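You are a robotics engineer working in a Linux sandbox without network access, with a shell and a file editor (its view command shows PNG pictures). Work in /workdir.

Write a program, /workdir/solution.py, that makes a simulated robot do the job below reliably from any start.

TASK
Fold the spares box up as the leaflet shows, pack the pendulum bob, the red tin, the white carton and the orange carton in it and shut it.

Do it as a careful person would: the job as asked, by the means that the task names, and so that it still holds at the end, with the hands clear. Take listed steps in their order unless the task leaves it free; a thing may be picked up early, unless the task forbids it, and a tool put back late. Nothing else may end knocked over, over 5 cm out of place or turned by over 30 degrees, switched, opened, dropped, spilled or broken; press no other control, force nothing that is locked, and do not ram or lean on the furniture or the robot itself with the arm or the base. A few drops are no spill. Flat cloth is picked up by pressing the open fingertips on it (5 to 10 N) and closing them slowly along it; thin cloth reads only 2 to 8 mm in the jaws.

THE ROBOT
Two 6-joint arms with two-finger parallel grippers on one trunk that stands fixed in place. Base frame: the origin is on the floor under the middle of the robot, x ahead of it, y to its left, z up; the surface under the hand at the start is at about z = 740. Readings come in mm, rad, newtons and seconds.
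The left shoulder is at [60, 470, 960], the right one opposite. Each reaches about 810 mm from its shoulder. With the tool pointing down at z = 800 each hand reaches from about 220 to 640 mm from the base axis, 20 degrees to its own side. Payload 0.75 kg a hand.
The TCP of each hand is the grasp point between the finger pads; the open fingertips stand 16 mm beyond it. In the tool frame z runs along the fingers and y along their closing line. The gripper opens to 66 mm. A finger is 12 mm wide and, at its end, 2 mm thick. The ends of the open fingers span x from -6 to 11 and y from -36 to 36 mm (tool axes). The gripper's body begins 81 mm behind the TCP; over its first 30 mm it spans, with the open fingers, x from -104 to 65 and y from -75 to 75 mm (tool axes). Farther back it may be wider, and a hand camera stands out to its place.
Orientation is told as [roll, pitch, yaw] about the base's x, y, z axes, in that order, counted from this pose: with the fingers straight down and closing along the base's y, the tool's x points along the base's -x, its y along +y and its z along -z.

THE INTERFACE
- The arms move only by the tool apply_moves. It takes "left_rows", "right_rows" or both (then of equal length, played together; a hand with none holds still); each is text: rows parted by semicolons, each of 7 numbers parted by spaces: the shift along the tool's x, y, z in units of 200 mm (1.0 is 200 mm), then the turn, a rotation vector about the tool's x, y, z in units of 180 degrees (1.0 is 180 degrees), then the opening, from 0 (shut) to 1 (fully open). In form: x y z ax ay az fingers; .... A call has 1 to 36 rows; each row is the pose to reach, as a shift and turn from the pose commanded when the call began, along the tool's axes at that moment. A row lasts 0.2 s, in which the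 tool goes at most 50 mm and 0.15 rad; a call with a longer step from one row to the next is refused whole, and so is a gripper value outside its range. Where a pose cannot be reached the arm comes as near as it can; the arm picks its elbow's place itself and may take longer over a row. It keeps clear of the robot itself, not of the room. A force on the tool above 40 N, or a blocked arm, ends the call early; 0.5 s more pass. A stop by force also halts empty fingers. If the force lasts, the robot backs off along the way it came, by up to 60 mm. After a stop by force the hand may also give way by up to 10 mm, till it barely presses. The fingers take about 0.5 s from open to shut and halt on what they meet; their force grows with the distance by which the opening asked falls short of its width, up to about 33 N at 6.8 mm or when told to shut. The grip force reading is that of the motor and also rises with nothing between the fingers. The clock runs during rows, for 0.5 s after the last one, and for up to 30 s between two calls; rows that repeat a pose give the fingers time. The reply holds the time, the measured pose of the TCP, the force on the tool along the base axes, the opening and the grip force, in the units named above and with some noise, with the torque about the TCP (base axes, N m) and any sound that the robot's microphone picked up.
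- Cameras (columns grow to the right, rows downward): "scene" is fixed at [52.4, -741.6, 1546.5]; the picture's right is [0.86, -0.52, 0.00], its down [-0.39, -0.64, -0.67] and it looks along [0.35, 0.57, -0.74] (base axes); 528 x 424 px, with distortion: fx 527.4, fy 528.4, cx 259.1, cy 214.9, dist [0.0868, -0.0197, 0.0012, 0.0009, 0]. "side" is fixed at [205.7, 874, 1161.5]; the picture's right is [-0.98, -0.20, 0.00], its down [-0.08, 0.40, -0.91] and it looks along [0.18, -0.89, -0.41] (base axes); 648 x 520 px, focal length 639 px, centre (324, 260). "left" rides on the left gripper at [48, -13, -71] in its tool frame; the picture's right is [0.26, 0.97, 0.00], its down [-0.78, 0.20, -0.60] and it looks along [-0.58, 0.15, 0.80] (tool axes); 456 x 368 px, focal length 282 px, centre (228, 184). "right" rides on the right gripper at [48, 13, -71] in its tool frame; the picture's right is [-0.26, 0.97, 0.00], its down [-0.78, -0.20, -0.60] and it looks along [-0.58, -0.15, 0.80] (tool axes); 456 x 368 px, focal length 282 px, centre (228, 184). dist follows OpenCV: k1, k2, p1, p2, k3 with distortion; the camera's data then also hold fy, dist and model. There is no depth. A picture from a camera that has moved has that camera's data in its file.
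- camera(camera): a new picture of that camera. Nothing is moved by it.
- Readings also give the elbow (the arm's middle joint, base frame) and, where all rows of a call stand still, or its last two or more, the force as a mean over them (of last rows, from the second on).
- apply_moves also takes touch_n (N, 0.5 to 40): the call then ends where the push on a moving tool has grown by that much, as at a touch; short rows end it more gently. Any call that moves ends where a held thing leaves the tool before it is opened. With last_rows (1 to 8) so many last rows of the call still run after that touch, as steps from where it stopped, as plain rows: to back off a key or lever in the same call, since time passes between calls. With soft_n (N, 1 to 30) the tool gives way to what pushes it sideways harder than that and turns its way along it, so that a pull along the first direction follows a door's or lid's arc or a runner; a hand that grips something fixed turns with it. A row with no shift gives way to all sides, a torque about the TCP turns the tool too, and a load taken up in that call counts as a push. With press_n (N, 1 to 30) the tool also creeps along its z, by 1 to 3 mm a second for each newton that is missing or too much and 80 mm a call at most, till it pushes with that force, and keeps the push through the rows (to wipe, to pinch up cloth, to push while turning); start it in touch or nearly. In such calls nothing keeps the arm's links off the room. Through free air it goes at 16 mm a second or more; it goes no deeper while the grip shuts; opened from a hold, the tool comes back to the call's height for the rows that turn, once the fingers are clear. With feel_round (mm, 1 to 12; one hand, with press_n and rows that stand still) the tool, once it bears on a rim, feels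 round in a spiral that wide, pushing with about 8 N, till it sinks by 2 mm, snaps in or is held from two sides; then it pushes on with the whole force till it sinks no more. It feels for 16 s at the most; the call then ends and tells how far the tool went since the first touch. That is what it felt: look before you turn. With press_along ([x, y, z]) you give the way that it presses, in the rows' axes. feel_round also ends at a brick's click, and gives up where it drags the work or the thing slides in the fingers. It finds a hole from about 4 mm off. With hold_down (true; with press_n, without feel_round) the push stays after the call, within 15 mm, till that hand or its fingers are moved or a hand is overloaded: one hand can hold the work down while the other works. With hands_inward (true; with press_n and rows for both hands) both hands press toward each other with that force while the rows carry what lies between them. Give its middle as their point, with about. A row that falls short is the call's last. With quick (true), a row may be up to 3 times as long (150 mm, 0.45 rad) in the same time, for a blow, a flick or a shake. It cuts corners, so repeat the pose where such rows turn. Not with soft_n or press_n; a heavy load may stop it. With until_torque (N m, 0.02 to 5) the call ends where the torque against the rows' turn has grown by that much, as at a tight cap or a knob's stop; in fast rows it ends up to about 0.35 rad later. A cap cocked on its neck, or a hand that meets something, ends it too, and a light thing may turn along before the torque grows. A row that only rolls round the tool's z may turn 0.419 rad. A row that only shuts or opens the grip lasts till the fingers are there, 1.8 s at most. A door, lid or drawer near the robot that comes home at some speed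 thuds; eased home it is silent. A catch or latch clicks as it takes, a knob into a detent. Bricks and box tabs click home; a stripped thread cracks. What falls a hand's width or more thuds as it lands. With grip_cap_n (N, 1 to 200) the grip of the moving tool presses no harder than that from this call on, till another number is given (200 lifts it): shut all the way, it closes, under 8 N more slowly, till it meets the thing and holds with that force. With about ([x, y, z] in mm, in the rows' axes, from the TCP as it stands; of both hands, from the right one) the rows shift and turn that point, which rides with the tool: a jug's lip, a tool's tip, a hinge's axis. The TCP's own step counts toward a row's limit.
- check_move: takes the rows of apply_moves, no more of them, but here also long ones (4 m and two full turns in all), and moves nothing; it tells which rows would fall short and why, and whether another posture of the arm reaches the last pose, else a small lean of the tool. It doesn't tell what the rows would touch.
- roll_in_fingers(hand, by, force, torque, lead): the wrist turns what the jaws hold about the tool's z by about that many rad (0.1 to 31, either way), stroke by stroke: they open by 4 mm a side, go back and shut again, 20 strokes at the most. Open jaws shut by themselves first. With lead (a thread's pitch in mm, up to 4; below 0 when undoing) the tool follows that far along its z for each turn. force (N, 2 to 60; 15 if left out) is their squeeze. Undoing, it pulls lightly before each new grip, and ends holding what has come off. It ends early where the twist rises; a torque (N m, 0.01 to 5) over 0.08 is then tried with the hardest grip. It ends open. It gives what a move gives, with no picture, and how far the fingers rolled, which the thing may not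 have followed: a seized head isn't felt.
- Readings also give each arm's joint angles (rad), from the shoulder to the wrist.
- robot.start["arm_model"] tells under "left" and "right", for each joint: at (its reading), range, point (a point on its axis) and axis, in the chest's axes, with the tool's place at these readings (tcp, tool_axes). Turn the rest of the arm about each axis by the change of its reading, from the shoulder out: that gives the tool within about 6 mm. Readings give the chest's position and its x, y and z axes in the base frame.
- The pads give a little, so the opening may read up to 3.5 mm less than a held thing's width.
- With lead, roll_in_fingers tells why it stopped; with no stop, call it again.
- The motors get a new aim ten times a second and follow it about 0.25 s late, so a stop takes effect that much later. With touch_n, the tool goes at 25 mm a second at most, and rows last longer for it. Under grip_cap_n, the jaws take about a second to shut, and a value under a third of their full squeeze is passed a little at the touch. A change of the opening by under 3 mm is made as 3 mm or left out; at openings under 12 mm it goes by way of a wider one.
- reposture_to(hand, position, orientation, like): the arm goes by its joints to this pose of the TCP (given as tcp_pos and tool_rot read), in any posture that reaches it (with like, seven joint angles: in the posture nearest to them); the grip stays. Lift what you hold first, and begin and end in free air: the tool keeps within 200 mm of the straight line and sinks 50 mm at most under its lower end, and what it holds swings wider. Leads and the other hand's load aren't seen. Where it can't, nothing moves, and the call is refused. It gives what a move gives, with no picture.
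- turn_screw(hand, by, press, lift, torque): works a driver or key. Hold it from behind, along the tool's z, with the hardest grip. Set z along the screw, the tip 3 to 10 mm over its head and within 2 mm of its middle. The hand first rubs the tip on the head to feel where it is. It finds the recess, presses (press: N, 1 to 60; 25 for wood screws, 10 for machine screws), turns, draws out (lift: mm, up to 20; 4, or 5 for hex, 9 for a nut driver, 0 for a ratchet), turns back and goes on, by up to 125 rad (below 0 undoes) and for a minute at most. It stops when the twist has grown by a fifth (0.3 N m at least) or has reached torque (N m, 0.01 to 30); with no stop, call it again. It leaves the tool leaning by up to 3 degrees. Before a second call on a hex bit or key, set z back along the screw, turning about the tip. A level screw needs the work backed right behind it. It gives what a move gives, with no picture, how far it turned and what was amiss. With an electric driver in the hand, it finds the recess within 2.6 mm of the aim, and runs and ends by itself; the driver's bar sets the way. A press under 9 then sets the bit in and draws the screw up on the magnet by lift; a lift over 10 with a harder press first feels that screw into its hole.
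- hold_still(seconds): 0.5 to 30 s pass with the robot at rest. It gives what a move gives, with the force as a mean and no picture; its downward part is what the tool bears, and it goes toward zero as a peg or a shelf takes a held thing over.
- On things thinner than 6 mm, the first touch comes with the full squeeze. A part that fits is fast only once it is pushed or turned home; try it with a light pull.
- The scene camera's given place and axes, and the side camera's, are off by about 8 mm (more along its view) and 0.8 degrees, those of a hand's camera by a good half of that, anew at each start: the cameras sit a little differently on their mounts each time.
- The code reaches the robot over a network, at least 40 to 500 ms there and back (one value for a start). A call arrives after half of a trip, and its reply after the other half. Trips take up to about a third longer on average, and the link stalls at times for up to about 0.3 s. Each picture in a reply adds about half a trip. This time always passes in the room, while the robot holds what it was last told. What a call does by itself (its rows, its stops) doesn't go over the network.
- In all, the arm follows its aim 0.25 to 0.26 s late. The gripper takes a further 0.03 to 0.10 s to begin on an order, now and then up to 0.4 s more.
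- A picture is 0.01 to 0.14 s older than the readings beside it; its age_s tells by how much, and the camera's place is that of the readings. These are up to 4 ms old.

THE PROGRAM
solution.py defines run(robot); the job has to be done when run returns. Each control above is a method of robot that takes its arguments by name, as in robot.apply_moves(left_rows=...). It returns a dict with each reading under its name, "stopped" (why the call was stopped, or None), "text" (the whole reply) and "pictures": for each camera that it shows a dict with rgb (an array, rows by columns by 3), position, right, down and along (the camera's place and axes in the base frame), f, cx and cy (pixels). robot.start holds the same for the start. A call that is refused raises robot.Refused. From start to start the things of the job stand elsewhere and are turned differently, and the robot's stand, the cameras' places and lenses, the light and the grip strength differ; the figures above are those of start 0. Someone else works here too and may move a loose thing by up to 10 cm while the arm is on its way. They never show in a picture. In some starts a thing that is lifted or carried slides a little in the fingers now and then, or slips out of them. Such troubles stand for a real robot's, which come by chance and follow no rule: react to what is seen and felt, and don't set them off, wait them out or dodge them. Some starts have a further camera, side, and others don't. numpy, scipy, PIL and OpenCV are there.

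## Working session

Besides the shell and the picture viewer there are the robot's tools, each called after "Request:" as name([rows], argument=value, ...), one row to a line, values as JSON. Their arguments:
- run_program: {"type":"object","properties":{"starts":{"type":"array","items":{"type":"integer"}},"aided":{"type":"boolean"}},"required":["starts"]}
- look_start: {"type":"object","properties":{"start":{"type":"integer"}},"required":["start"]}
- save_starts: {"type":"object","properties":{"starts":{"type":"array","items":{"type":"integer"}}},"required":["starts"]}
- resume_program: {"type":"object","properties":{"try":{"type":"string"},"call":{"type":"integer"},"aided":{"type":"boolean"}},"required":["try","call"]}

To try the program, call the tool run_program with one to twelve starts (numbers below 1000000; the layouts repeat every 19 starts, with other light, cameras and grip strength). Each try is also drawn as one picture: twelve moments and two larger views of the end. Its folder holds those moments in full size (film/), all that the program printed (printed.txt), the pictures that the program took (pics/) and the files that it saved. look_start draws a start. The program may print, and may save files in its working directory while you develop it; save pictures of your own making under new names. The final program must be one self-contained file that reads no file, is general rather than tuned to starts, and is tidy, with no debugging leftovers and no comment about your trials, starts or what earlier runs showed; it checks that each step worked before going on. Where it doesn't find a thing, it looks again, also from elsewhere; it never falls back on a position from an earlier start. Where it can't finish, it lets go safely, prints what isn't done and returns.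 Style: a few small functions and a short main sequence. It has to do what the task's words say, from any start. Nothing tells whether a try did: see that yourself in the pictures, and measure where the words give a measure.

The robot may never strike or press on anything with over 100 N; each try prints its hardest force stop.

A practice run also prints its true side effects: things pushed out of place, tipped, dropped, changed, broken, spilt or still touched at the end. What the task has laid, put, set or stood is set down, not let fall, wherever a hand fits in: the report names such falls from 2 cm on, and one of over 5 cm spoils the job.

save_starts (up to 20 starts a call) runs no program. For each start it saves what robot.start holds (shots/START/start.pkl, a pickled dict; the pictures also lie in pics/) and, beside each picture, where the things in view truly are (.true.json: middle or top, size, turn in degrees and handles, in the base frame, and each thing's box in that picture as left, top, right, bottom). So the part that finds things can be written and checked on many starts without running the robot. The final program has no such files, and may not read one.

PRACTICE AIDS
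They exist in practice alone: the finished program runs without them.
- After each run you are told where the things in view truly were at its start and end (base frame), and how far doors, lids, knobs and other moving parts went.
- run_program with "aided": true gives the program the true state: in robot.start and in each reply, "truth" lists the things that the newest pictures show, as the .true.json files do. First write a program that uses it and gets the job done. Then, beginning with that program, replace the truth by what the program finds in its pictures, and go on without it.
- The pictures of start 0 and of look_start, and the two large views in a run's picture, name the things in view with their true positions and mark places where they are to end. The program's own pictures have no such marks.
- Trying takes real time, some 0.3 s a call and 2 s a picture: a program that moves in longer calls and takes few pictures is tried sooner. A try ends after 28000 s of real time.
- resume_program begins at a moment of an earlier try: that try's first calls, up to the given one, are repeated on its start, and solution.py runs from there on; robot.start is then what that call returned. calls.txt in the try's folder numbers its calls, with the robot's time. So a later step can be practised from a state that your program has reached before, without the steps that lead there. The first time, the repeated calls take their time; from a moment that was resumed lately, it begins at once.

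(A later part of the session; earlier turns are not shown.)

```bash
cd /workdir && cat src/things.py src/look.py
```

```text
from sight import *

Kind = namedtuple("Kind", "length width heights hues")
KINDS = {
    "pendulum bob": Kind(55, 55, (9,), (62, 95)),
    "red tin": Kind(52, 52, (3, 19), (-35, 28)),
    "orange carton": Kind(60, 45, (3, 20), (28, 78)),
    "white carton": Kind(75, 30, (19,), None),
}
Thing = namedtuple("Thing", "name place yaw")
CARD_CHROMA = vec(0.17, 0.22)


def oddness(view, box):
    """How surely each pixel shows something that is neither mat nor box."""
    least, hidden = view.rgb.min(2), np.isnan(view.warmth)
    usual = cv2.medianBlur(np.uint8(np.where(hidden, np.median(least[~hidden]), least).clip(0, 255)), 151)
    off_mat = np.maximum((view.warmth - 0.05) / 0.3, (np.log((least + 4) / (usual + 4.0)) - 0.25) / 0.3)
    off_card = np.minimum((np.linalg.norm(view.chroma - CARD_CHROMA, axis=2) - 0.12) / 0.12, (view.warmth - MAT / 2) / 0.1)
    on_box = cv2.dilate(view.covered(box.outlines()), np.ones((5, 5))) > 0
    return np.float32(np.where(on_box, off_card, off_mat).clip(0, 1))


def seen_mean(maps):
    """The mean of maps where they show anything."""
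    count = np.isfinite(maps).sum(0)
    return np.float32(np.nansum(maps, 0) / np.where(count, count, np.nan))


def template(kind, yaw, step):
    """Weights that add up to one over a thing's shape and to minus one round it."""
    offsets = np.arange(-round(48 / step), round(48 / step) + 1) * step
    along, across, _ = np.moveaxis(np.stack(np.meshgrid(offsets, offsets, 0), -1)[:, :, 0] @ turn(Z, yaw), -1, 0)
    outside = np.hypot(along, across) - kind.width / 2
    if kind.length > kind.width:
        outside = np.maximum(abs(along) - kind.length / 2, abs(across) - kind.width / 2)
    inner, ring = (np.clip(0.5 - (outside - rim) / step, 0, 1) for rim in (0, 7))
    return np.float32(inner / inner.sum() - (ring - inner) / (ring - inner).sum())


class Scene:
    """What some views show of the loose things on the table."""

    def __init__(self, views, box):
        self.views, self.odd = views, [oddness(view, box) for view in views]

    def solid(self, points, heights):
        """How surely something fills the room over points of the table, at all of these heights."""
        return seen_mean([np.min([view.rectified(odd, points + Z * height) for height in heights], 0) for view, odd in zip(self.views, self.odd)])

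    def match(self, kind, points, yaws):
        """The score, place and turn at which a kind's shape and colour fit best."""
        step, found = points[0, 1, 0] - points[0, 0, 0], []
        solid = np.nan_to_num(self.solid(points, kind.heights), nan=0.3)
        chroma = seen_mean([view.rectified(view.chroma, points + Z * kind.heights[-1]) for view in self.views])
        red, yellow = np.moveaxis(cv2.GaussianBlur(np.nan_to_num(chroma), (0, 0), 8 / step), -1, 0)
        strength, hue = np.hypot(red, yellow), np.arctan2(yellow, red) / DEG
        coloured = strength < 0.2 if kind.hues is None else (strength > 0.15) & (kind.hues[0] < hue) & (hue < kind.hues[1])
        for yaw in yaws if kind.length > kind.width else (0,):
            _, score, _, (column, row) = cv2.minMaxLoc(cv2.filter2D(solid, -1, template(kind, yaw, step)) * coloured)
            found.append((score, points[row, column], yaw))
        return max(found, key=lambda hit: hit[0])

    def find(self, name, low, high, enough=0.55):
        """The thing of that name between two corners on the table, or None."""
        kind = KINDS[name]
        _, place, yaw = self.match(kind, grid(low, high, 3, TABLE), range(0, 180, 10))
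        score, place, yaw = self.match(kind, grid(place - 56, place + 56, 1, TABLE), range(yaw - 8, yaw + 9))
        if name == "pendulum bob":
            tab = self.solid(place + np.array([[(r * np.cos(a), r * np.sin(a), 0) for a in np.arange(0, 360, 5) * DEG] for r in (32, 35)]), (9,))
            yaw = 5 * np.argmax(sum(np.roll(np.nansum(tab, 0), shift) for shift in (-2, -1, 0, 1, 2)))
        note("find", name, place, yaw, score)
        return Thing(name, place, yaw) if score > enough else None
from things import *

REST = {"left": vec(320, 400, 960), "right": vec(300, -570, 980)}
HANDY = {"left": vec(340, 260, 950), "right": vec(340, -400, 950)}
TURNS = [(-70, 10, -20), (-60, -10, 25), (-25, 30, 0), (-10, -15, -30), (10, -15, 30), (25, 30, 0), (60, -10, -25), (70, 10, 20)]


def rest(arm):
    arm.travel(Spot(frame(REST[arm.side], aimed(Y)), 0))


class Job:
    """The robot, its cameras, and what it knows of the box."""

    def __init__(self, robot):
        self.rig = Rig(robot)
        self.left, self.right = self.rig.left, self.rig.right
        self.gains = {name: cast_of(picture["rgb"]) for name, picture in robot.start["pictures"].items()}
        self.box = None

    def view(self, name):
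        return View(self.rig.robot.camera(camera=name)["pictures"][name], self.gains[name], getattr(self.rig, name, None))

    def look(self, arm, target, turns, distance=330, above=13):
        """Views of a target with the wrist at each yaw, pitch and roll; it lies some degrees above the fingers' side of the picture."""
        views, sight = [], arm.mount[:3, :3] @ turn(X, above) @ Z
        for yaw, pitch, roll in turns:
            R = turn(Z, heading(arm.out_to(target)) + yaw) @ turn(Y, pitch) @ turn(X, roll) @ aimed(Y)
            wish = np.clip(target - R @ (sight * distance + arm.mount[:3, 3]), (280, -999, self.rig.headroom + 30), (470, 999, 1150))
            spots = (Spot(frame(wish + retreat * (HANDY[arm.side] - wish), R), 0) for retreat in np.arange(0, 0.8, 0.08))
            spot = next(filter(arm.reaches, spots), None)
            if spot:
                arm.travel(spot)
                views.append(self.view(arm.side))
        return views

    def know(self, box):
        self.box = box
        self.rig.headroom = max(np.vstack(box.outlines())[:, 2].max() + 50, TABLE + 100)

    def see(self, arm, v, doubts=()):
        """Look at the box about v and bring its place and creases up to date; doubts gives creases' least, likely and greatest angles."""
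        doubts = dict(doubts)
        self.know(self.box.bent({name: angles[1] for name, angles in doubts.items()}))
        box, views = self.box, []
        for turns in ([(-35, 12, 0), (35, 12, 0)], [(0, 25, 0), (60, 5, 15)], [(-60, 5, -15), (0, -10, 0)]):
            views = views[-1:] + self.look(arm, box.at(0, v, 20), turns)
            for lost in (False, True):
                box = search_box(views, self.box.angles) if lost else box
                fit = refit(views, box, {name: angles[::2] for name, angles in doubts.items()})
                card, mat = overlap(views, fit.box)
                note("see", fit, card, mat, lost)
                if sum(fit.matched.values()) > 90 and mat < 0.025 * card:
                    return self.know(Box(level(fit.box.T), fit.box.angles))
        raise Stuck("the box is not to be seen as it should be")


def calibrate_arms(job):
    """Find the flat blank and learn from it how far the arms' readings are off."""
    views = [job.view("scene"), job.view("right")]
    rest(job.left)
    job.know(search_box(views + job.look(job.right, vec(400, -280, TABLE), [(-30, 10, 0), (30, 10, 0)], 400)))
    for _ in range(3):
        sightings = []
        for arm, v in ((job.right, -40), (job.left, 20)):
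            fits = [(view, fit_box([view], search_box([view]), FREE)) for view in job.look(arm, job.box.at(0, v, 0), TURNS, 310, 5)]
            sightings += [(view, fit) for view, fit in fits if sum(fit.matched.values()) > 100]
            rest(arm)
        if min(sum(view.arm is arm for view, _ in sightings) for arm in (job.left, job.right)) >= 4:
            box, misses = calibrate(sightings)
            job.know(box)
            note("calibrated", misses)
            if np.percentile(misses, 80) < 2:
                return
    raise Stuck("the flat blank is not to be found")
```

```bash
cd /workdir && cat src/carry.py src/main.py dev2.py go.sh last.sh
```

```text
from look import *

EVERYWHERE = (vec(190, -330, 0), vec(780, 620, 0))
SURVEY = [("left", (440, 90)), ("left", (400, 400)), ("right", (560, -90))]
PARKING = (vec(305, 250, 0), vec(520, 600, 0))
MIDDLE = (vec(305, 20, 0), vec(520, 250, 0))
CELLS = {"orange carton": (-32, -46), "white carton": (42, -36), "pendulum bob": (-33, 25), "red tin": (34, 35)}
Grasp = namedtuple("Grasp", "arm thing R width cost")


def survey(job):
    """What lies on the table."""
    views = []
    for side, place in SURVEY:
        arm = getattr(job.rig, side)
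        views += job.look(arm, vec(*place, TABLE), [(-40, 5, 0), (40, 5, 0)], 380)
        rest(arm)
    return Scene(views, job.box)


def locate(job, name, scene):
    """Where a thing lies; if it is not in the scene, look again."""
    thing = scene.find(name, *EVERYWHERE)
    for place in product((330, 560), (-150, 150, 420)):
        if thing:
            return thing
        arm = job.left if place[1] > 0 else job.right
        thing = Scene(job.look(arm, vec(*place, TABLE), [(-60, 15, 0), (0, 20, 0), (60, 15, 0)]), job.box).find(name, *EVERYWHERE)
        rest(arm)
    if not thing:
        raise Stuck(f"the {name} is not to be found")
    return thing


def look_closely(job, arm, thing):
    scene = Scene(job.look(arm, thing.place, [(-45, 15, 0), (45, 15, 0)], 250), job.box)
    return scene.find(thing.name, thing.place - 130, thing.place + 130)


class Room:
    """How far each place on the table is from anything other than the thing to be moved."""

    def __init__(self, scene, box, thing):
        self.points = grid(*EVERYWHERE, 4, TABLE)
        taken = np.uint8(~(scene.solid(self.points, (12,)) < 0.4))
        kind, local = KINDS[thing.name], (self.points - thing.place) @ turn(Z, thing.yaw)
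        taken[(abs(local[..., 0]) < kind.length / 2 + 14) & (abs(local[..., 1]) < kind.width / 2 + 9)] = 0
        self.to_things = 4 * cv2.distanceTransform(1 - taken, cv2.DIST_L2, 5)
        for outline in box.outlines():
            cv2.fillPoly(taken, [np.int32((outline - EVERYWHERE[0])[:, :2] / 4)], 1)
        self.to_any = 4 * cv2.distanceTransform(1 - taken, cv2.DIST_L2, 5)

    def crowding(self, spot):
        """By how many mm the fingertips and the hand's low parts come too near to things."""
        body = put(spot.T, HULL[4:])
        tips = [tip_of(spot.T, spot.grip, finger) for finger in (1, -1)]
        points = np.vstack([tips, body[body[:, 2] < TABLE + 58]])
        free = np.nan_to_num(sample(self.to_things, (points[None, :, :2] - EVERYWHERE[0][:2]) / 4)[0], nan=99)
        return np.maximum(np.where(np.arange(len(points)) < 2, 12, 25) - free, 0).sum()

    def places(self, low, high):
        """Free places between two corners, the ones near the first corner first."""
        points, free = self.points[::5, ::5].reshape(-1, 3), self.to_any[::5, ::5].ravel()
        good = (free > 48) & np.all((points[:, :2] > low[:2]) & (points[:, :2] < high[:2]), 1)
        cost = np.linalg.norm((points - low)[:, :2] * (1, 0.5), axis=1) + 6 * np.maximum(66 - free, 0)
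        return points[good][np.argsort(cost[good])]


def at_thing(place, R, opening, lift=0):
    """The Spot that has the fingertips astride a thing."""
    return hand(place + Z * (4.5 + lift) + 4.5 * R[:, 2] * (1, 1, 0), R, min(opening / GAP, 1))


def grasps(arm, thing, room, slants=range(0, 41, 10), square=False):
    """The ways in which an arm can take a thing, the best first."""
    kind = KINDS[thing.name]
    if kind.length > kind.width:
        ways = [(90, kind.width, 0)] + ([] if square else [(75, kind.width, 12), (105, kind.width, 12), (0, kind.length, 35)])
    else:
        ways = [(angle, kind.width, abs(angle - 90) / 6) for angle in (range(45, 136, 15) if "bob" in thing.name else range(0, 180, 15))]
    found = []
    for (angle, width, cost), slant, flip, side in product(ways, slants, (1, -1), (1, -1)):
        closing = turn(Z, thing.yaw + angle) @ X
        R = aimed(flip * closing, lean(side * np.cross(Z, closing), slant))
        spot = at_thing(thing.place, R, width + 20)
        cost += slant + 3 * room.crowding(spot) + 2 * max(abs(heading(-R[:, 0] @ turn(Z, heading(arm.out_to(thing.place))))) / 20 - 3, 0)
        found.append(Grasp(arm, thing, R, width, cost))
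    for grasp in sorted(found, key=lambda grasp: grasp.cost):
        if arm.reaches(*[at_thing(thing.place + unit(arm.out_to(thing.place)) * 8, grasp.R, GAP, lift) for lift in (0, 70)]):
            yield grasp


def holds(grasp):
    return abs(grasp.arm.width - grasp.width + 1) < 5.5 and grasp.arm.read("grasp_force") > 3


def carry(grasp, place, yaw, height):
    """Take a thing, carry it at a height, turn it by yaw and set it down at a place; false if it was missed or lost."""
    arm, start, wide = grasp.arm, grasp.thing.place, grasp.width + 20
    arm.travel(at_thing(start, grasp.R, wide, 70))
    arm.move(*[at_thing(start, grasp.R, wide)] * 2, *[at_thing(start, grasp.R, 0)] * 4, step=14)
    note("grasp", arm)
    here, R = start, grasp.R
    if holds(grasp):
        arm.move(at_thing(start, R, 0, height), step=20, free=True)
    if holds(grasp):
        here, R = place, turn(Z, yaw) @ R
        arm.travel(at_thing(place, R, 0, height), over=0)
    done = holds(grasp)
    if done:
        arm.move(*[at_thing(place, R, 0, 0.5)] * 2, step=10)
        done = holds(grasp)
        note("set", arm)
    loose = Spot(arm.pose, min((grasp.width + 9) / GAP, 1))
    arm.move(loose, loose, loose, at_thing(here, R, loose.grip * GAP, 80), step=20, free=True)
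    return done


def set_aside(job, scene, thing):
    """Carry a thing to the left hand's side of the table, or nearer to it if that hand cannot take it upright."""
    room = Room(scene, job.box, thing)
    best = [next(grasps(arm, thing, room), None) for arm in (job.left, job.right)]
    if not any(best):
        raise Stuck(f"the {thing.name} is out of reach")
    arm = min(filter(None, best), key=lambda grasp: grasp.cost + 25 * (grasp.arm is job.right)).arm
    thing = look_closely(job, arm, thing)
    for grasp in grasps(arm, thing, room) if thing else ():
        upright = arm is job.left and grasp.R[2, 2] < -0.9
        for place in room.places(*(PARKING if upright else MIDDLE))[:40]:
            yaw = heading(arm.out_to(place) @ turn(Z, heading(arm.out_to(thing.place))))
            down = at_thing(place, turn(Z, yaw) @ grasp.R, grasp.width + 9)
            if room.crowding(down) == 0 and arm.reaches(down, raised(down, TABLE + 100)):
                note("aside", grasp, place)
                carry(grasp, place, yaw, 58)
                return rest(arm)
    rest(arm)


def clear_table(job):
    """Bring the things to be packed out of the way of the folding."""
    for _ in range(14):
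        scene = survey(job)
        things = [locate(job, name, scene) for name in KINDS]
        astray = [thing for thing in things if thing.place[1] < PARKING[0][1] - 15 or thing.place[0] > PARKING[1][0] + 15]
        if not astray:
            return
        set_aside(job, scene, min(astray, key=lambda thing: np.linalg.norm(job.left.out_to(thing.place))))
    raise Stuck("the things could not be set aside")


def put_in(job, scene, thing):
    """Carry a thing to its cell in the box."""
    arm, room = job.left, Room(scene, job.box, thing)
    thing = look_closely(job, arm, thing)
    place = job.box.at(*CELLS[thing.name], CARD) if thing else None
    for grasp in grasps(arm, thing, room, (0, 8, 16), square=True) if thing else ():
        for yaw in heading(job.box.along(1, 0, 0)) - heading(grasp.R[:, 1]) + vec(0, 180):
            down = at_thing(place, turn(Z, yaw) @ grasp.R, grasp.width + 9)
            if arm.strain(down, raised(down, TABLE + 105), down._replace(T=frame(unit(arm.out_to(place)) * 8) @ down.T)) < 2.4:
                note("pack", grasp, place)
                return carry(grasp, place, yaw, 68)
    return False


def packed(job):
    """The names of the things that lie in the box."""
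    scene = Scene(job.look(job.left, job.box.at(0, 0, 20), [(-50, 15, 0), (0, 15, 0), (50, 15, 0)], 280), job.box)
    found = [scene.find(name, job.box.at(0, 0, 0) - 110, job.box.at(0, 0, 0) + 110, 0.4) for name in KINDS]
    return [thing.name for thing in found if thing and abs(put(inv(job.box.T), thing.place)[:2]).max() < 70]


def pack(job):
    inside = []
    for _ in range(10):
        missing = [name for name in CELLS if name not in inside]
        if not missing:
            return rest(job.left)
        scene = survey(job)
        thing = locate(job, missing[0], scene)
        job.see(job.left, 0)
        if not put_in(job, scene, thing) and thing.place[1] < PARKING[0][1] - 15:
            set_aside(job, scene, thing)
        inside = packed(job)
    raise Stuck("not everything could be packed")
from lid import *


def fold_sides(job):
    job.see(job.right, -30)
    place_box(job, FAR_SIDE, square=True)
    fold_side(job, "left side", FAR_SIDE, 146)
    fold_side(job, "right side", NEAR_SIDE, 139)


def fold_all_ears(job):
    place_box(job, BACK_EARS)
    fold_ears(job, "back", job.right, Pin(job.left, job.box, 60, 40), -70)
    lift_inner_wall(job)
    place_box(job, FRONT)
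    fold_ears(job, "front", job.left, Pin(job.right, job.box, -35, 30), 90)


STEPS = [calibrate_arms, clear_table, fold_sides, fold_all_ears, fold_front, raise_lid, fold_tabs, pack, shut]
# development wrapper: logs the truth beside the program's estimates, saves and restores its state
import sys, pickle, os, time, traceback
sys.path.insert(0,'/workdir/src')
from main import *
import main
np.set_printoptions(precision=1,suppress=True,linewidth=250)
SHORT={'front wall':'F','wall top':'T','inner wall':'I','right side':'RS','left side':'LS','right front ear':'RF','left front ear':'LF','right back ear':'RB','left back ear':'LB','back wall':'B','lid':'LID','left lid wing':'LW','right lid wing':'RW','lid flap':'FL'}
SHOW={'fold_sides':'LS RS LF LB RF RB','fold_all_ears':'LS RS LF LB RF RB I T','fold_front':'LS RS LF RF F T I','raise_lid':'B LID LB RB F','fold_tabs':'B LID LW RW FL','pack':'B LID','shut':'B LID LW RW FL LB RB'}
class Spy:
    def __init__(s,robot):
        s._r=robot; s.start=robot.start; s.Refused=robot.Refused; s.T={}; s.n=0; s.fresh=set(); s.show=''; s.log=lambda *a:None; s.note(robot.start); s.t=0
    def note(s,r):
        s.fresh=set()
        for t in r.get('truth',[]) or []: s.T[t['name']]=t; s.fresh.add(t['name'])
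    def __getattr__(s,k):
        f=getattr(s._r,k)
        def g(**kw):
            r=f(**kw); s.n+=1; s.note(r); s.t=r.get('time_s',s.t)
            if r.get('stopped'): s.log('!! %d STOP %s'%(s.n,r['stopped'][:110]))
            for key in r:
                if ('sound' in key or 'heard' in key) and r[key]: s.log('!! %d %s: %s'%(s.n,key,r[key]))
            return r
        return g
    def box(s):
        b=s.T['spares box']; return frame([*b['centre'][:2],740],turn(Z,b['yaw']+180))
    def angles(s): return {k:s.T['spares box '+k]['now'] for k,v in SHORT.items() if 'spares box '+k in s.T}
    def ang(s,est=None):
        if 'spares box' not in s.T: return ''
        b=s.T['spares box']
        o='box %d %d %.0f%s |'%(*b['centre'][:2],(b['yaw']+360)%360-180,' t%s'%b['tilt'] if b['tilt'] else '')
        for k,v in SHORT.items():
            n='spares box '+k
            if n in s.T and v in s.show.split() and (abs(s.T[n]['now'])>1 or est and abs(est[k])>2):
                o+=' %s%s%.0f'%(v,'=' if n in s.fresh else '~',s.T[n]['now'])+('(%+.0f)'%(est[k]-s.T[n]['now']) if est and abs(est[k]-s.T[n]['now'])>2.5 else '')
        return o
def play(robot,resume=None,until=None,verbose=(),only=None):
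    f=open('log.txt','w',buffering=1); log=lambda *a: print(*a,file=f)
    s=Spy(robot); s.log=log; first=0; G=np.eye(4); t0=time.time()
    if resume:
        S=pickle.load(open(f'/workdir/runs/{resume[0]}/state_{resume[1]}.pkl','rb'))
        now=s.start; s.start=S['start']; job=Job(s); job.rig.last=now if 'left_tcp_pos' in now else S['last']; s.n=resume[1]; s.T={**S['T'],**s.T}
        for a in (job.left,job.right):
            o=S[a.side]; a.errors=o['errors']; a.row=Row(*[o[k] for k in Row._fields])
        job.know(Box(S['box'],S['angles'])); G=S['G']; first=S['step']
    else: job=Job(s)
    aided='spares box' in s.T
    def hook(tag,*a):
        nonlocal G
        if tag=='see':
            fit,card,mat,lost=a; e=untwist(inv(G@s.box())@fit.box.T) if aided else np.zeros(6)
            log('%d see%s'%(s.n,' LOST' if lost else ''),vec(e[0],e[1],e[5]*57),'n%d m%.1f%%'%(sum(fit.matched.values()),100*mat/max(card,1)),s.ang(fit.box.angles) if aided else (fit.box.T[:2,3],round(heading(fit.box.T[:3,0])),{SHORT[k]:round(x) for k,x in fit.box.angles.items() if SHORT[k] in s.show.split()}))
        elif tag=='calibrated':
            if aided: G=job.box.T@inv(s.box())
            log(s.n,'cal',a[0],'G',put(G,s.box()[:3,3])-s.box()[:3,3] if aided else '','%.1f'%heading(G[:3,0]))
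        elif tag=='find':
            name,place,yaw,score=a; t=s.T.get(name)
            e=(place-put(G,(*t['centre'][:2],740)))[:2] if t and aided else np.zeros(2)
            if 'find' in verbose or score<0.7 or abs(e).max()>3: log('%d find'%s.n,name,place[:2].round(),'%.2f'%score,e,'dyaw %.0f'%((yaw-t['yaw']+90)%180-90) if t and aided else '')
        elif tag in ('aside','pack'):
            g,place=a; log('%d %s'%(s.n,tag),g.thing.name,g.arm.side,g.thing.place[:2].round(),'->',place[:2].round(),'lean %.0f w%d cost %.0f'%(np.arccos(-g.R[2,2])/DEG,g.width,g.cost))
        elif step.__name__ in verbose:
            arm=a[0]
            if aided: s.camera(camera='side' if tag.split()[0] not in ('push','grip','twisted','tuck','tucked','pressed') else 'scene') if tag.split()[0] not in ('press','pinch') and not tag.startswith('roll ') else s.camera(camera=arm.side)
            Bi=inv(job.box.T)
            log('%d  %s'%(s.n,tag),*[put(Bi,tip_of(arm.pose,arm.width/66,k)) for k in (1,-1)],(Bi[:3,:3]@vec(*arm.read('wrist_force'))).round().astype(int),'g',arm.width,arm.read('grasp_force'),s.ang() if aided else '')
    note.hook=hook
    try:
        for k,step in enumerate(main.STEPS):
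            if k<first or only and step.__name__ not in only: continue
            s.show=SHOW.get(step.__name__,''); step(job)
            S=dict(start=s.start,last=job.rig.last,T=s.T,box=job.box.T,angles=job.box.angles,G=G,step=k+1)
            for a in (job.left,job.right): S[a.side]=dict(a.row._asdict(),errors=a.errors)
            pickle.dump(S,open(f'state_{s.n}.pkl','wb')); log('== %s done at call %d, %d s, real %d s'%(step.__name__,s.n,s.t,time.time()-t0))
            if step.__name__==until: break
        else: log('ALL DONE')
    except Stuck as why: log('STUCK in',step.__name__,s.n,why)
    except Exception: log(traceback.format_exc()[-1500:])
#!/bin/bash
# go.sh "args of play"
printf 'import sys; sys.path.insert(0,"/workdir")\nimport dev2\ndef run(robot): dev2.play(robot,%s)\n' "$1" > /workdir/solution.py
#!/bin/bash
ls -dt /workdir/runs/*/ | head -1 | sed 's:/$::'
```

```bash
cd /workdir && cat src/fold.py
```

```text
from carry import *

LIFTS = {"inner wall": (0, 142.3, 47.2), "left side": (86.5, -30, 49.5), "right side": (-86.5, -30, 49.5)}
WIDEST = GAP + 1.6
SKEW = -3
FAR_SIDE, NEAR_SIDE, BACK_EARS, FRONT, LID_UP, PACKING = (362, -170), (382, -170), (368, -172), (368, -100), (368, -55), (375, 0)


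def slide(job, goal, place, opening):
    """Press two fingertips on a place of the box and slide it to a goal."""
    arm, box = job.right, job.box

    def spot(T, lift=0, push=np.zeros(3)):
        R = T[:3, :3] @ aimed(flip * Y, lean(X, slant))
        return hand(put(T, (*place, CARD + 1 + lift)), R, opening / GAP, 0, push)
    for slant, flip in product((12, 24, 36), (1, -1)):
        if arm.strain(spot(box.T, 80), spot(box.T), spot(goal), spot(goal, 80)) < 2.5:
            break
    shift = put(goal, (*place, 0)) - box.at(*place, 0)
    pull = 6 * shift / max(np.linalg.norm(shift), 6)
    arm.travel(spot(box.T, 80))
    arm.move(spot(box.T, 10), spot(box.T), spot(box.T, 0, -13 * Z), step=20)
    arm.move(*[spot(blend(box.T, goal, t), 0, pull - 13 * Z) for t in np.linspace(0, 1, 12)], step=10, spin=3)
    arm.move(spot(goal), spot(goal, 12), spot(goal, 80), step=20, free=True)
    job.know(Box(goal, box.angles))


def place_box(job, place, square=False):
    """Slide the box to a working place; to square it as well, by the far back ear while that lies flat."""
    for _ in range(6):
        askew = SKEW - heading(job.box.along(1, 0, 0)) if square else 0
        if np.linalg.norm(job.box.T[:2, 3] - place) < 7 and abs(askew) < 3:
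            return
        goal = frame((*place, TABLE), turn(Z, askew) @ job.box.T[:3, :3])
        slide(job, goal, *(((111, -112), 42) if abs(askew) > 2 else ((0, -10), 20)))
        job.see(job.right, -30)
    if np.linalg.norm(job.box.T[:2, 3] - place) > 15 or abs(askew) > 10:
        raise Stuck("the box could not be slid into reach")


class Straddle:
    """A hand astride a crease: the heel finger pins the flat card inside it, the other one works the panel outside."""

    def __init__(self, arm, box, name):
        *place, self.length = LIFTS[name]
        out = np.cross(Z, PANELS[name].axis)
        self.arm, self.name, self.out = arm, name, box.along(*out)
        self.H = box.T @ frame((*place, 0), np.column_stack([out, np.cross(Z, out), Z]))
        strains = {}
        for self.heel in (1, -1):
            strains[self.heel] = arm.strain(self.spot(10, -4, 60), self.spot(10, 25, 60))
        self.heel = min(strains, key=strains.get)

    def axes(self, tilt):
        return aimed(-self.heel * self.out, lean(self.out, tilt))

    def spot(self, inside, tilt, width, squeeze=0, height=CARD, press=0, pull=0):
        push = -Z * press * np.interp(tilt, (20, 45), (1, 0.7)) - self.out * pull
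        spot = hand(put(self.H, (-inside, 0, height)), self.axes(tilt), max(width - 1.6, 0) / GAP, self.heel, push)
        return spot._replace(grip=max(spot.grip - squeeze / GAP, 0))

    def edge(self, inside, angle):
        """How far the panel's edge is from the heel, and at what tilt."""
        c, s = cos_sin(angle)
        x, z = inside + self.length * c + 1.5 * s, self.length * s - 1.5 * c - 1.5
        return np.hypot(x, z), np.arctan2(z, x) / DEG


def pinch_up(fingers, last):
    """Pinch a flat panel between its edge and the heel, which ends last mm inside the crease, and roll the hand over the heel."""
    arm, length, spot = fingers.arm, fingers.length, fingers.spot
    first = min(WIDEST - length - 4, 16)
    wide = first + length + 4
    arm.travel(spot(first, -4, wide, height=75))
    arm.move(spot(first, -4, wide, height=12), spot(first, -4, wide), spot(first, -4, wide, press=14), step=14)
    note("press", arm)
    arm.move(*[spot(first + (last - first) * t, -4 + 1.5 * t, wide + (length + last - wide) * t, 4 * t, press=18, pull=2 * t)
               for t in np.linspace(0.2, 1, 5)])
    note("pinch", arm)
    for angle in (5, 11, 18, 26, 35, 45):
        tighter = arm.read("grasp_force") < 11.5 and arm.width + 1.6 > length + 1
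        width, tilt = fingers.edge(last, angle)
        arm.move(spot(last, tilt, width, press=18, pull=2)._replace(grip=arm.grip - tighter * 3.1 / GAP))
        note(f"roll {angle}", arm)
        if arm.read("grasp_force") < 2:
            break
    eased = [spot(last, tilt, arm.width + 1.6, height=height)._replace(grip=arm.grip) for height in (CARD, 6)]
    free = spot(last + 4, tilt, WIDEST, height=9)
    arm.move(*eased, free, free, step=8)
    arm.move(free._replace(T=frame(Z * 55) @ free.T @ frame(-Z * 25)), free=True)


class Pin:
    """A hand that pins the base with its fingertips, leaning back out of the other one's way."""

    def __init__(self, arm, box, v, slant):
        back = box.along(0, 1 if arm.side == "left" else -1, 0)
        R = aimed(np.cross(Z, back), lean(-back, slant))
        self.arm, self.at = arm, box.at(0, v, CARD + 5 * np.sin(slant * DEG))
        self.R = max((R, R @ turn(Z, 180)), key=lambda axes: axes[2, 0])

    def __enter__(self):
        self.arm.travel(self.lifted(95))
        self.arm.move(self.lifted(10), self.lifted(0), self.against(np.zeros(3)), step=20)
        return self

    def __exit__(self, *_):
        self.arm.move(self.lifted(0), self.lifted(15), self.lifted(110), step=20, free=True)
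        rest(self.arm)

    def lifted(self, height):
        return hand(self.at + Z * height, self.R, 0.3)

    def against(self, force):
        """The Spot that takes most of a force which the other hand puts on the blank."""
        return hand(self.at, self.R, 0.3, 0, -0.7 * force * (1, 1, 0) - Z * 16)

    def bear(self, arm, way, **options):
        """Let the other arm work along a way, and push back meanwhile."""
        return arm.rig.move({arm: way, self.arm: [self.against(spot.load[:3]) for spot in way]}, **options)


def sweep(fingers, pin, angle, goal):
    """Push a raised side far over with the outer finger and keep it there, so that it springs back upright."""
    arm, length = fingers.arm, fingers.length

    def spot(bend, clear=0, lift=0, push=1):
        c, s = cos_sin(bend)
        lever = np.interp(bend, (angle, 100), (length, length - 12))
        x, z = (length if bend < 90 else lever) * c + 1.5 * s, max(length * s - 13, 2) if bend < 90 else lever * s + 1.5 - 1.5 * c
        force = push * fingers.H[:3, :3] @ vec(-6.5 * (s if bend > 90 else 1), 0, 6.5 * min(c, 0))
        return hand(put(fingers.H, (x + clear, 0, z + lift)), fingers.axes(0), np.interp(bend, (30, 80), (0.95, 0.5)), -fingers.heel, force)
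    arm.travel(spot(angle, 7, 80, 0))
    arm.move(spot(angle, 7, 0, 0), spot(angle, 0, 0, 0), step=14)
    pin.bear(arm, [spot(bend) for bend in np.linspace(angle, goal, 21)])
    note("swept", arm)
    arm.rig.robot.hold_still(seconds=30)
    pin.bear(arm, [spot(bend, push=0) for bend in np.linspace(goal, 60, 8)])
    arm.move(spot(60, 5, 60, 0), free=True)


def fold_side(job, name, place, goal):
    ears = {name.replace("side", end): (-12, 0, 12) for end in ("front ear", "back ear")}
    for _ in range(7):
        if job.box.angles[name] > 76:
            return
        if job.box.angles[name] < 16:
            place_box(job, place)
            pinch_up(Straddle(job.right, job.box, name), 7)
            job.see(job.right, -20, {name: (0, 24, 44)})
        else:
            with Pin(job.left, job.box, 60, 40) as pin:
                job.see(job.right, -60)
                sweep(Straddle(job.right, job.box, name), pin, job.box.angles[name], goal)
            job.see(job.right, -20, {name: (0, 84, 108), **ears})
    raise Stuck(f"the {name} is not folded up")


def twist_ear(arm, pin, box, name):
    """Take an ear loosely between the fingers and twist it round, far enough for it to spring back square."""
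    u, v = np.sign(PANELS[name].outline[0])
    hinge, start = box.at(88 * u, 83.3 * v, 24), box.angles[name]

    def spot(bend, width, lift=0):
        c, s = cos_sin(bend)
        R = aimed(flip * box.along(u * c, v * s, 0), lean(arm.out_to(hinge), slant))
        return hand(hinge + box.along(-42 * u * s, 42 * v * c, lift), R, width / GAP)
    for slant, flip in product(range(0, 30, 5), (1, -1)):
        way = [spot(bend, 8) for bend in np.linspace(start, 160, 24)]
        if arm.reaches(spot(start, 26, 65), *way) and abs(arm.posture(way[0].T)[5] - arm.posture(way[-1].T)[5]) < np.pi:
            break
    arm.travel(spot(start, 26, 65))
    arm.move(spot(start, 26), spot(start, 8), spot(start, 8), step=14)
    pin.bear(arm, way, spin=7.5)
    note("twisted", arm)
    pin.bear(arm, [spot(bend, 8) for bend in np.linspace(150, 82, 11)] + [spot(82, 24)] * 2, spin=7.5)
    arm.move(spot(82, 24, 65), free=True)


def fold_ears(job, end, arm, pin, v):
    """Fold both ears at one end of the box in."""
    with pin:
        job.see(arm, v)
        for name in (f"left {end} ear", f"right {end} ear"):
            for _ in range(3):
                if job.box.angles[name] < 55:
                    twist_ear(arm, pin, job.box, name)
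                    job.see(arm, v, {name: (-10, 78, 78)})
            if job.box.angles[name] < 55:
                raise Stuck(f"the {name} is not folded in")


def lift_inner_wall(job):
    for _ in range(6):
        if job.box.angles["inner wall"] + job.box.angles["wall top"] > 9:
            return
        place_box(job, BACK_EARS)
        pinch_up(Straddle(job.right, job.box, "inner wall"), 4)
        job.see(job.right, 60, {"inner wall": (0, 12, 32)})
    raise Stuck("the front could not be lifted")


def true_side(arm, pin, box, name):
    """Push a side that has sprung outward upright again with the shut fingers."""
    start, point = box.angles[name], (np.sign(PANELS[name].crease[0]) * 134, 45)
    out = arm.out_to(put(box.frames()[name], (*point, 0)))

    def spot(bend, clear=0, lift=0, push=0):
        T = box.bent({name: bend}).frames()[name]
        return hand(put(T, (*point, -8.5 - clear)) + R[:, 2] * 18 + Z * lift, R, 0, 0, T[:3, 2] * push)
    for slant, toward, yaw in product(range(0, 46, 9), (out, -X), (90, 120, 60, 150, 30, 180, 0)):
        R = aimed(turn(Z, yaw) @ out, lean(toward, slant))
        way = [spot(bend, push=1.5) for bend in np.linspace(start, 94, 5)]
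        if arm.reaches(spot(start, 16, 60), spot(start, 16), *way[::2], spot(78, 0, 70)):
            break
    arm.travel(spot(start, 12, 60))
    arm.move(spot(start, 12), spot(start), step=20)
    pin.bear(arm, way)
    note("trued", arm)
    pin.bear(arm, [spot(bend) for bend in np.linspace(94, 78, 5)])
    arm.move(spot(78, 2, 30), spot(78, 2, 70), free=True)


class Front:
    """A hand at the front wall, its fingers closing across it."""

    def __init__(self, arm, box, *trial):
        self.box, strains = box, {}
        for self.outer in (1, -1):
            strains[self.outer] = arm.strain(self.spot(*trial))
        self.outer = min(strains, key=strains.get)

    def spot(self, place, finger, width, slant, aside, push=(0, 0)):
        """The Spot with the outer (+1) or inner (-1) fingertip at a place, given as v and height."""
        v = self.box.along(0, 1, 0)
        R = aimed(self.outer * v, turn(v, -aside) @ lean(-v, slant))
        return hand(self.box.at(0, *place), R, max(width - 1.6, 0) / GAP, finger * self.outer, self.box.along(0, *push))


def scoop_front(arm, pin, box):
    """Scoop the front up by its raised edge and stand it up."""
    spot = Front(arm, box, (88, 85), 1, 36, 28, 15).spot

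    def rising(bend, push=1):
        c, s = cos_sin(bend)
        push *= np.interp(bend, (15, 40, 90), (6, 4, 3))
        below = np.interp(bend, (5, 45), (8, 17))
        return spot((86.5 + 102 * c - below * np.interp(bend, (60, 90), (0.5, -0.1)), max(102 * s - below, 1)), 1, 36, 28, bend / 6, (-push, 0))
    arm.travel(spot((195, 70), 1, 36, 28, 0))
    arm.move(spot((195, 10), 1, 36, 28, 0), spot((195, 1), 1, 36, 28, 0), spot((195, 1), 1, 36, 28, 0, (0, -1)), step=14)
    pin.bear(arm, [spot((185, 1), 1, 36, 28, 0, (-2, -1)), rising(5)], step=4)
    note("scoop", arm)
    pin.bear(arm, [rising(bend) for bend in (5, 5.5, 6, 7, 8, 9, 10.5, 12, *range(14, 97, 2))])
    note("up", arm)
    pin.bear(arm, [rising(bend, 0) for bend in range(90, 45, -8)])
    arm.move(spot((160, 125), 1, 36, 28, 8), free=True)


def crease_top(arm, box):
    """Clamp the inner wall and the wall's top flat, and bend them over the front wall's end."""
    front, start = Front(arm, box, (130, 25), -1, 5, -40, 0), box.angles["front wall"]
    low = min(start - 10, 25)

    def spot(bend, inside, width, tilt, lift=0, press=0):
        c, s = cos_sin(bend)
        return front.spot(vec(86.5, 1.5 + lift) + (49 - inside) * vec(c, s) + 1.5 * vec(-s, c), -1, width, -tilt, 0, (0, -press))
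    arm.travel(spot(start, 10, 62, 5, 75))
    arm.move(spot(start, 10, 62, 5, 8), spot(start, 10, 62, 5), step=14)
    note("down", arm)
    arm.move(*[spot(start - 5 * t, 10 - 3 * t, 62 - 50 * t, 5, 0, 2) for t in np.linspace(0, 1, 10)])
    note("narrow", arm)
    arm.move(*[spot(start - 5 + (low - start + 5) * t, 7 - 5 * t, 12 - 3 * t, 5 + 10 * t, 0, 4) for t in np.linspace(0, 1, 5)])
    arm.move(*[spot(low, 1.5, 4.6, 15, 0, 4)._replace(grip=0)] * 4)
    note("clamp", arm)
    arm.move(*[spot(low, 1.5, 4.6, tilt, 0, 5)._replace(grip=0) for tilt in (25, 35, 45)], spin=3)
    note("bent", arm)
    arm.rig.robot.hold_still(seconds=20)
    arm.move(spot(low + 5, 1.5, 4.6, 15)._replace(grip=0), spot(low + 5, 8, 30, 10, 5), spin=3)
    arm.move(spot(low + 5, 8, 30, 10, 90), free=True)


def roll_front(arm, pin, box):
    """Stand the front wall up with the outer finger, roll the inner wall over the ears with the inner one and squeeze it home."""
    front = Front(arm, box, (88, 85), 1, 36, 28, 15)
    spot = front.spot

    def rolling(bend, ahead):
        c, s = cos_sin(bend)
        v, z = vec(80, 53) + 36 * vec(-s, c) + 1.5 * vec(c, s)
        slant = np.interp(bend, (90, 130), (30, 0))
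        return spot((v, z - ahead), -1, (88 - v) / cos_sin(slant)[0], slant, 15, (0, -6 * s))
    corner = 86.5 + 49 * cos_sin(box.angles["front wall"])[0]
    arm.travel(spot((corner + 16, 125), -1, 52, 35, 15))
    arm.move(spot((corner + 16, 66), -1, 52, 35, 15), step=14)
    pin.bear(arm, [spot(place, -1, 52, 35, 15, (-3, -1)) for place in ((corner, 67), (90, 68), (75, 66), (62, 63), (46, 60), (46, 60))], step=4)
    note("stood", arm)
    bend, ahead = 90, 0
    for _ in range(14):
        height = put(inv(box.T), tip_of(arm.pose, arm.width / GAP, -front.outer))[2]
        reached = 90 + np.arcsin(np.clip((54 - height) / 36, 0, 1)) / DEG
        if height < 24:
            break
        ahead = np.clip(ahead + (3 if reached < bend - 4 else -1), 0, 14)
        bend = reached + 12
        pin.bear(arm, [rolling(bend, ahead)], step=5, spin=3)
        note("roll", arm)
    arm.move(*[spot((88, 20), 1, width, 0, 15, (0, -3)) for width in np.repeat(np.linspace(arm.grip * GAP, 0, 8), 2)])
    note("squeeze", arm)
    arm.move(spot((88, 20), 1, 0, 0, 15, (0, -15)), step=3)
    arm.move(spot((84, 20), 0, 10, 0, 15), spot((80, 20), 0, 40, 0, 15), spot((80, 20), 0, 40, 0, 15), step=3)
    note("release", arm)
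    arm.move(spot((80, 110), 0, 60, 0, 15), free=True)


def fold_front(job):
    """Stand the front wall up and roll the inner wall in until its tabs click."""
    left, right, rolled = job.left, job.right, {"front wall": (0, 89, 89), "wall top": (0, 82, 82), "inner wall": (0, 98, 98)}
    for _ in range(9):
        angles = job.box.angles
        if angles["front wall"] < 20 and angles["wall top"] < 40:
            lift_inner_wall(job)
            place_box(job, FRONT)
            with Pin(right, job.box, -35, 30) as pin:
                job.see(left, 90)
                scoop_front(left, pin, job.box)
            job.see(left, 90, {"front wall": (0, 41, 61), "inner wall": (0, 14, 34)})
        elif angles["wall top"] < 42:
            rest(left)
            place_box(job, FRONT)
            job.see(right, 90)
            crease_top(right, job.box)
            job.see(right, 90, {"front wall": (0, 32, 52), "wall top": (0, 57, 80), "inner wall": (0, 12, 40)})
        else:
            job.rig.sounds = ""
            with Pin(right, job.box, -35, 30) as pin:
                job.see(left, 90)
                for name in ("left side", "right side"):
                    if job.box.angles[name] < 80:
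                        true_side(left, pin, job.box, name)
                        job.see(left, 90, {name: (70, 84, 94)})
                roll_front(left, pin, job.box)
            job.see(left, 60, rolled)
            if "click" in job.rig.sounds and job.box.angles["front wall"] > 80:
                square = dict.fromkeys(["left side", "right side", "left front ear", "right front ear", "front wall"], 89.3)
                job.know(job.box.bent({**square, "wall top": 82, "inner wall": 97}))
                return rest(left)
    raise Stuck("the inner wall has not clicked home")
```

```bash
cd /workdir && cat src/lid.py; ls; cat runs/081_start3/log.txt | tail -30
```

```text
from fold import *


class Hold:
    """A hand that holds the box by its front wall."""

    def __init__(self, arm, box, aside):
        v = box.along(0, 1, 0)
        self.arm, self.box = arm, box
        self.R = min((aimed(flip * v, turn(v, -aside) @ -Z) for flip in (1, -1)), key=lambda R: arm.strain(hand(box.at(0, 83, 12), R, 0.5)))

    def __enter__(self):
        self.arm.travel(self.spot(0.55, 85))
        self.arm.move(self.spot(0.55), self.spot(0.55), *[self.spot(0)] * 4, step=16)
        note("hold", self.arm)
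        if not 5 < self.arm.width < 14:
            self.__exit__()
            raise Stuck("the front wall could not be gripped")
        return self

    def __exit__(self, *_):
        self.arm.move(self.spot(0), *[self.spot(0.55)] * 3, self.spot(0.55, 85), step=20, free=True)
        rest(self.arm)

    def spot(self, grip=0, lift=0, tilt=0, press=0):
        spot = hand(self.box.at(0, 83, 12 + lift), self.R, grip, 0, -Z * press)
        return spot._replace(T=about(self.box.at(0, -86.5, 0), turn(self.box.along(1, 0, 0), tilt)) @ spot.T)

    def drag(self, place):
        self.box = Box(frame((*place, TABLE), self.box.T[:3, :3]), self.box.angles)
        self.arm.move(self.spot(), self.spot(press=8), step=10)


def raise_lid(job):
    """Tip the box onto its back and forward again, which leaves the back wall and the lid raised."""
    for _ in range(3):
        place_box(job, FRONT)
        with Hold(job.right, job.box, 10) as hold:
            job.right.move(*[hold.spot(tilt=tilt) for tilt in range(15, 91, 15)], spin=4)
            note("tipped", job.right)
            job.right.move(*[hold.spot(tilt=tilt) for tilt in range(75, -1, -15)], spin=5)
            job.know(job.box.bent({"back wall": 27, "lid": 10}))
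        job.see(job.right, -120, {"back wall": (0, 27, 48), "lid": (0, 10, 32)})
        if job.box.angles["back wall"] + job.box.angles["lid"] > 28:
            return
    raise Stuck("the lid could not be raised")


def twist_tab(arm, box, name, point, slant, goal, rise):
    """Grip a wing or the flap at a point and twist it far round, so that it springs back square; the lid is let rise meanwhile."""
    start = box.angles[name]

    def spot(bend, width, back=0, lift=0):
        up = rise * max(bend, 0) / goal
        T = box.bent({name: bend, "back wall": box.angles["back wall"] + up, "lid": box.angles["lid"] + 0.7 * up}).frames()[name]
        pointing = T[:3, :3] @ turn(Z, slant) @ Y
        return hand(put(T, (*point, CARD / 2)) - back * pointing + Z * lift, aimed(flip * T[:3, 2], pointing), width / GAP)
    for flip in (1, -1):
        way = [spot(bend, 0) for bend in np.linspace(start, goal, 24)]
        if arm.reaches(spot(start, 40, 50), *way):
            break
    arm.travel(spot(start, 40, 50, 40), spot(start, 40, 50))
    arm.move(spot(start, 40), *[spot(start, 0)] * 4, step=14)
    note("grip", arm)
    end = start
    if 0.8 < arm.width < 6:
        arm.move(*way, spin=7.5)
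        note("twisted", arm)
        arm.rig.robot.hold_still(seconds=30)
        end = 0.55 * goal - 3
        arm.move(*[spot(bend, 0) for bend in np.linspace(goal - 7, end, 10)], spin=7.5)
    arm.move(*[spot(end, 26)] * 2, spin=7.5)
    arm.move(spot(end, 26, 50), free=True)


TABS = {"left lid wing": ((114, -268), 15, 165, 15), "right lid wing": ((-114, -268), -20, 165, 0), "lid flap": ((20, -324), -25, 142, -1.7)}


def fold_tabs(job):
    """Fold the lid's wings and flap, and draw the box to where it is packed."""
    lid = {"back wall": (0, 27, 48), "lid": (0, 10, 32)}
    with Hold(job.left, job.box, 20) as hold:
        hold.drag(LID_UP)
        job.know(hold.box)
        job.see(job.right, -200)
        for name, (point, slant, goal, rise) in TABS.items():
            square = 0.55 * goal
            for _ in range(3):
                if job.box.angles[name] < square - 12:
                    twist_tab(job.right, job.box, name, point, slant, goal, rise)
                    job.see(job.right, -200, {name: (-10, square, 110), **lid})
            if job.box.angles[name] < square - 12:
                raise Stuck(f"the {name} is not folded")
        rest(job.right)
        hold.drag(PACKING)
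        job.know(hold.box)
    job.see(job.left, 0)


class Lid:
    """Spots at which the right hand pushes the lid and the left one steadies the box or tucks the flap in."""

    def __init__(self, job):
        self.box, self.u, self.v = job.box, job.box.along(1, 0, 0), job.box.along(0, 1, 0)
        self.flip = min((1, -1), key=lambda flip: job.left.strain(hand(self.box.at(0, 84, 48), aimed(flip * self.v, lean(-self.v, 45)), 0)))

    def push(self, wall, lid, along, pitch, force=0, clear=0):
        """Two fingertips on the lid's back, so far along it, with the back wall and the lid at these angles."""
        T = self.box.bent({"back wall": wall, "lid": lid}).frames()["lid"]
        R = max((aimed(flip * self.u, lean(self.v, 90 - pitch)) for flip in (1, -1)), key=lambda axes: axes[2, 0])
        return hand(put(T, (0, -135.7 - along, -4 - clear)), R, 0.3, 0, T[:3, 2] * force)

    def steady(self, back=0, push=(0, 0)):
        """The fingers astride the front wall's outer edge."""
        R = aimed(self.flip * self.v, turn(Z, 15) @ lean(-self.v, 45))
        return hand(self.box.at(0, 83.5, 47.5) - back * R[:, 2], R, 11 / GAP, 0, self.box.along(0, *push))

    def tuck(self, lid, flap, force=0, clear=0):
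        """A fingertip on the flap's face."""
        T = self.box.bent({"back wall": 90, "lid": lid, "lid flap": flap}).frames()["lid flap"]
        return hand(put(T, (0, -322.7, -clear)), aimed(self.flip * self.v, lean(-self.v, 36)), 0, -self.flip, -self.v * force)


def shut_lid(job):
    """Push the back wall up, then the lid over, steering the flap inside the front wall."""
    left, right, lid = job.left, job.right, Lid(job)
    wall, top = job.box.angles["back wall"], job.box.angles["lid"]
    left.travel(lid.steady(60))
    left.move(lid.steady(10), lid.steady(), lid.steady(0, (0, -6)), lid.steady(0, (-2, -10)), step=10)
    note("steady", left)
    under = lid.push(wall, top, 135, 20, clear=12)
    right.travel(under._replace(T=frame(-70 * lid.v + 15 * Z) @ under.T))
    right.move(under, step=14)
    for way in PUSHES:
        right.move(lid.push(*way), step=8)
        note(f"push {way[:3]}", right)
    left.move(lid.steady(), lid.steady(18), step=10)
    job.rig.move({right: [lid.push(90, 68, 92, 60, 3)], left: [lid.tuck(68, 80, 0, 20)]}, step=4)
    left.move(lid.tuck(68, 80), lid.tuck(68, 108, 4), step=4)
    note("tuck", left)
    job.rig.move({right: [lid.push(90, angle, 92, 60, 4) for angle in (71, 74, 77, 80)], left: [lid.tuck(angle, 108, 4) for angle in (71, 74, 77, 80)]},
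                 step=4)
    note("tucked", left)
    left.move(lid.tuck(78, 90, 0, 30), raised(lid.tuck(78, 90, 0, 60), TABLE + 130), step=8, free=True)
    right.move(lid.push(90, 86, 92, 60, 5), lid.push(90, 90, 92, 60, 5), lid.push(90, 90, 92, 60, 10), step=4)
    note("pressed", right)
    right.move(lid.push(90, 90, 92, 60), lid.push(90, 90, 92, 60, 0, 10), step=4)
    right.move(lid.push(90, 90, 92, 60, 0, 90), free=True)


PUSHES = [(40, 20, 132, 24, 1), (52, 30, 115, 30, 1), (55, 38, 70, 35, 1), (58, 36, 10, 36, 2), (75, 28, 3, 38, 4), (90, 25, 3, 42, 5), (90, 35, 25, 45, 5),
          (90, 48, 45, 50, 5), (90, 58, 55, 55, 4), (90, 58, 75, 58, 3), (90, 60, 95, 60, 3), (90, 62, 92, 60, 3)]


def shut(job):
    job.see(job.right, -100)
    shut_lid(job)
    rest(job.left)
    job.see(job.right, 0, {"back wall": (40, 88, 88), "lid": (31, 91, 91)})
    rest(job.right)
    if job.box.angles["back wall"] + job.box.angles["lid"] < 172:
        raise Stuck("the lid is not shut")
__pycache__
boxfit.py
cal3.py
cal4.py
cal5.py
cal_fit.pkl
calan.py
calan2.py
colstat.py
dev.py
dev2.py
fold.py
fran.py
go.sh
itemstat.py
kan.py
last.sh
layouts.py
mont.py
off.py
old
pics
rect1.py
rectall.py
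runs
shots
solution.py
src
start0
strip.py
t_cal.py
t_search.py
t_things.py
tips.py
v
viz.py
STUCK in calibrate_arms 32 the left hand cannot reach [285. -87. 876.]
```

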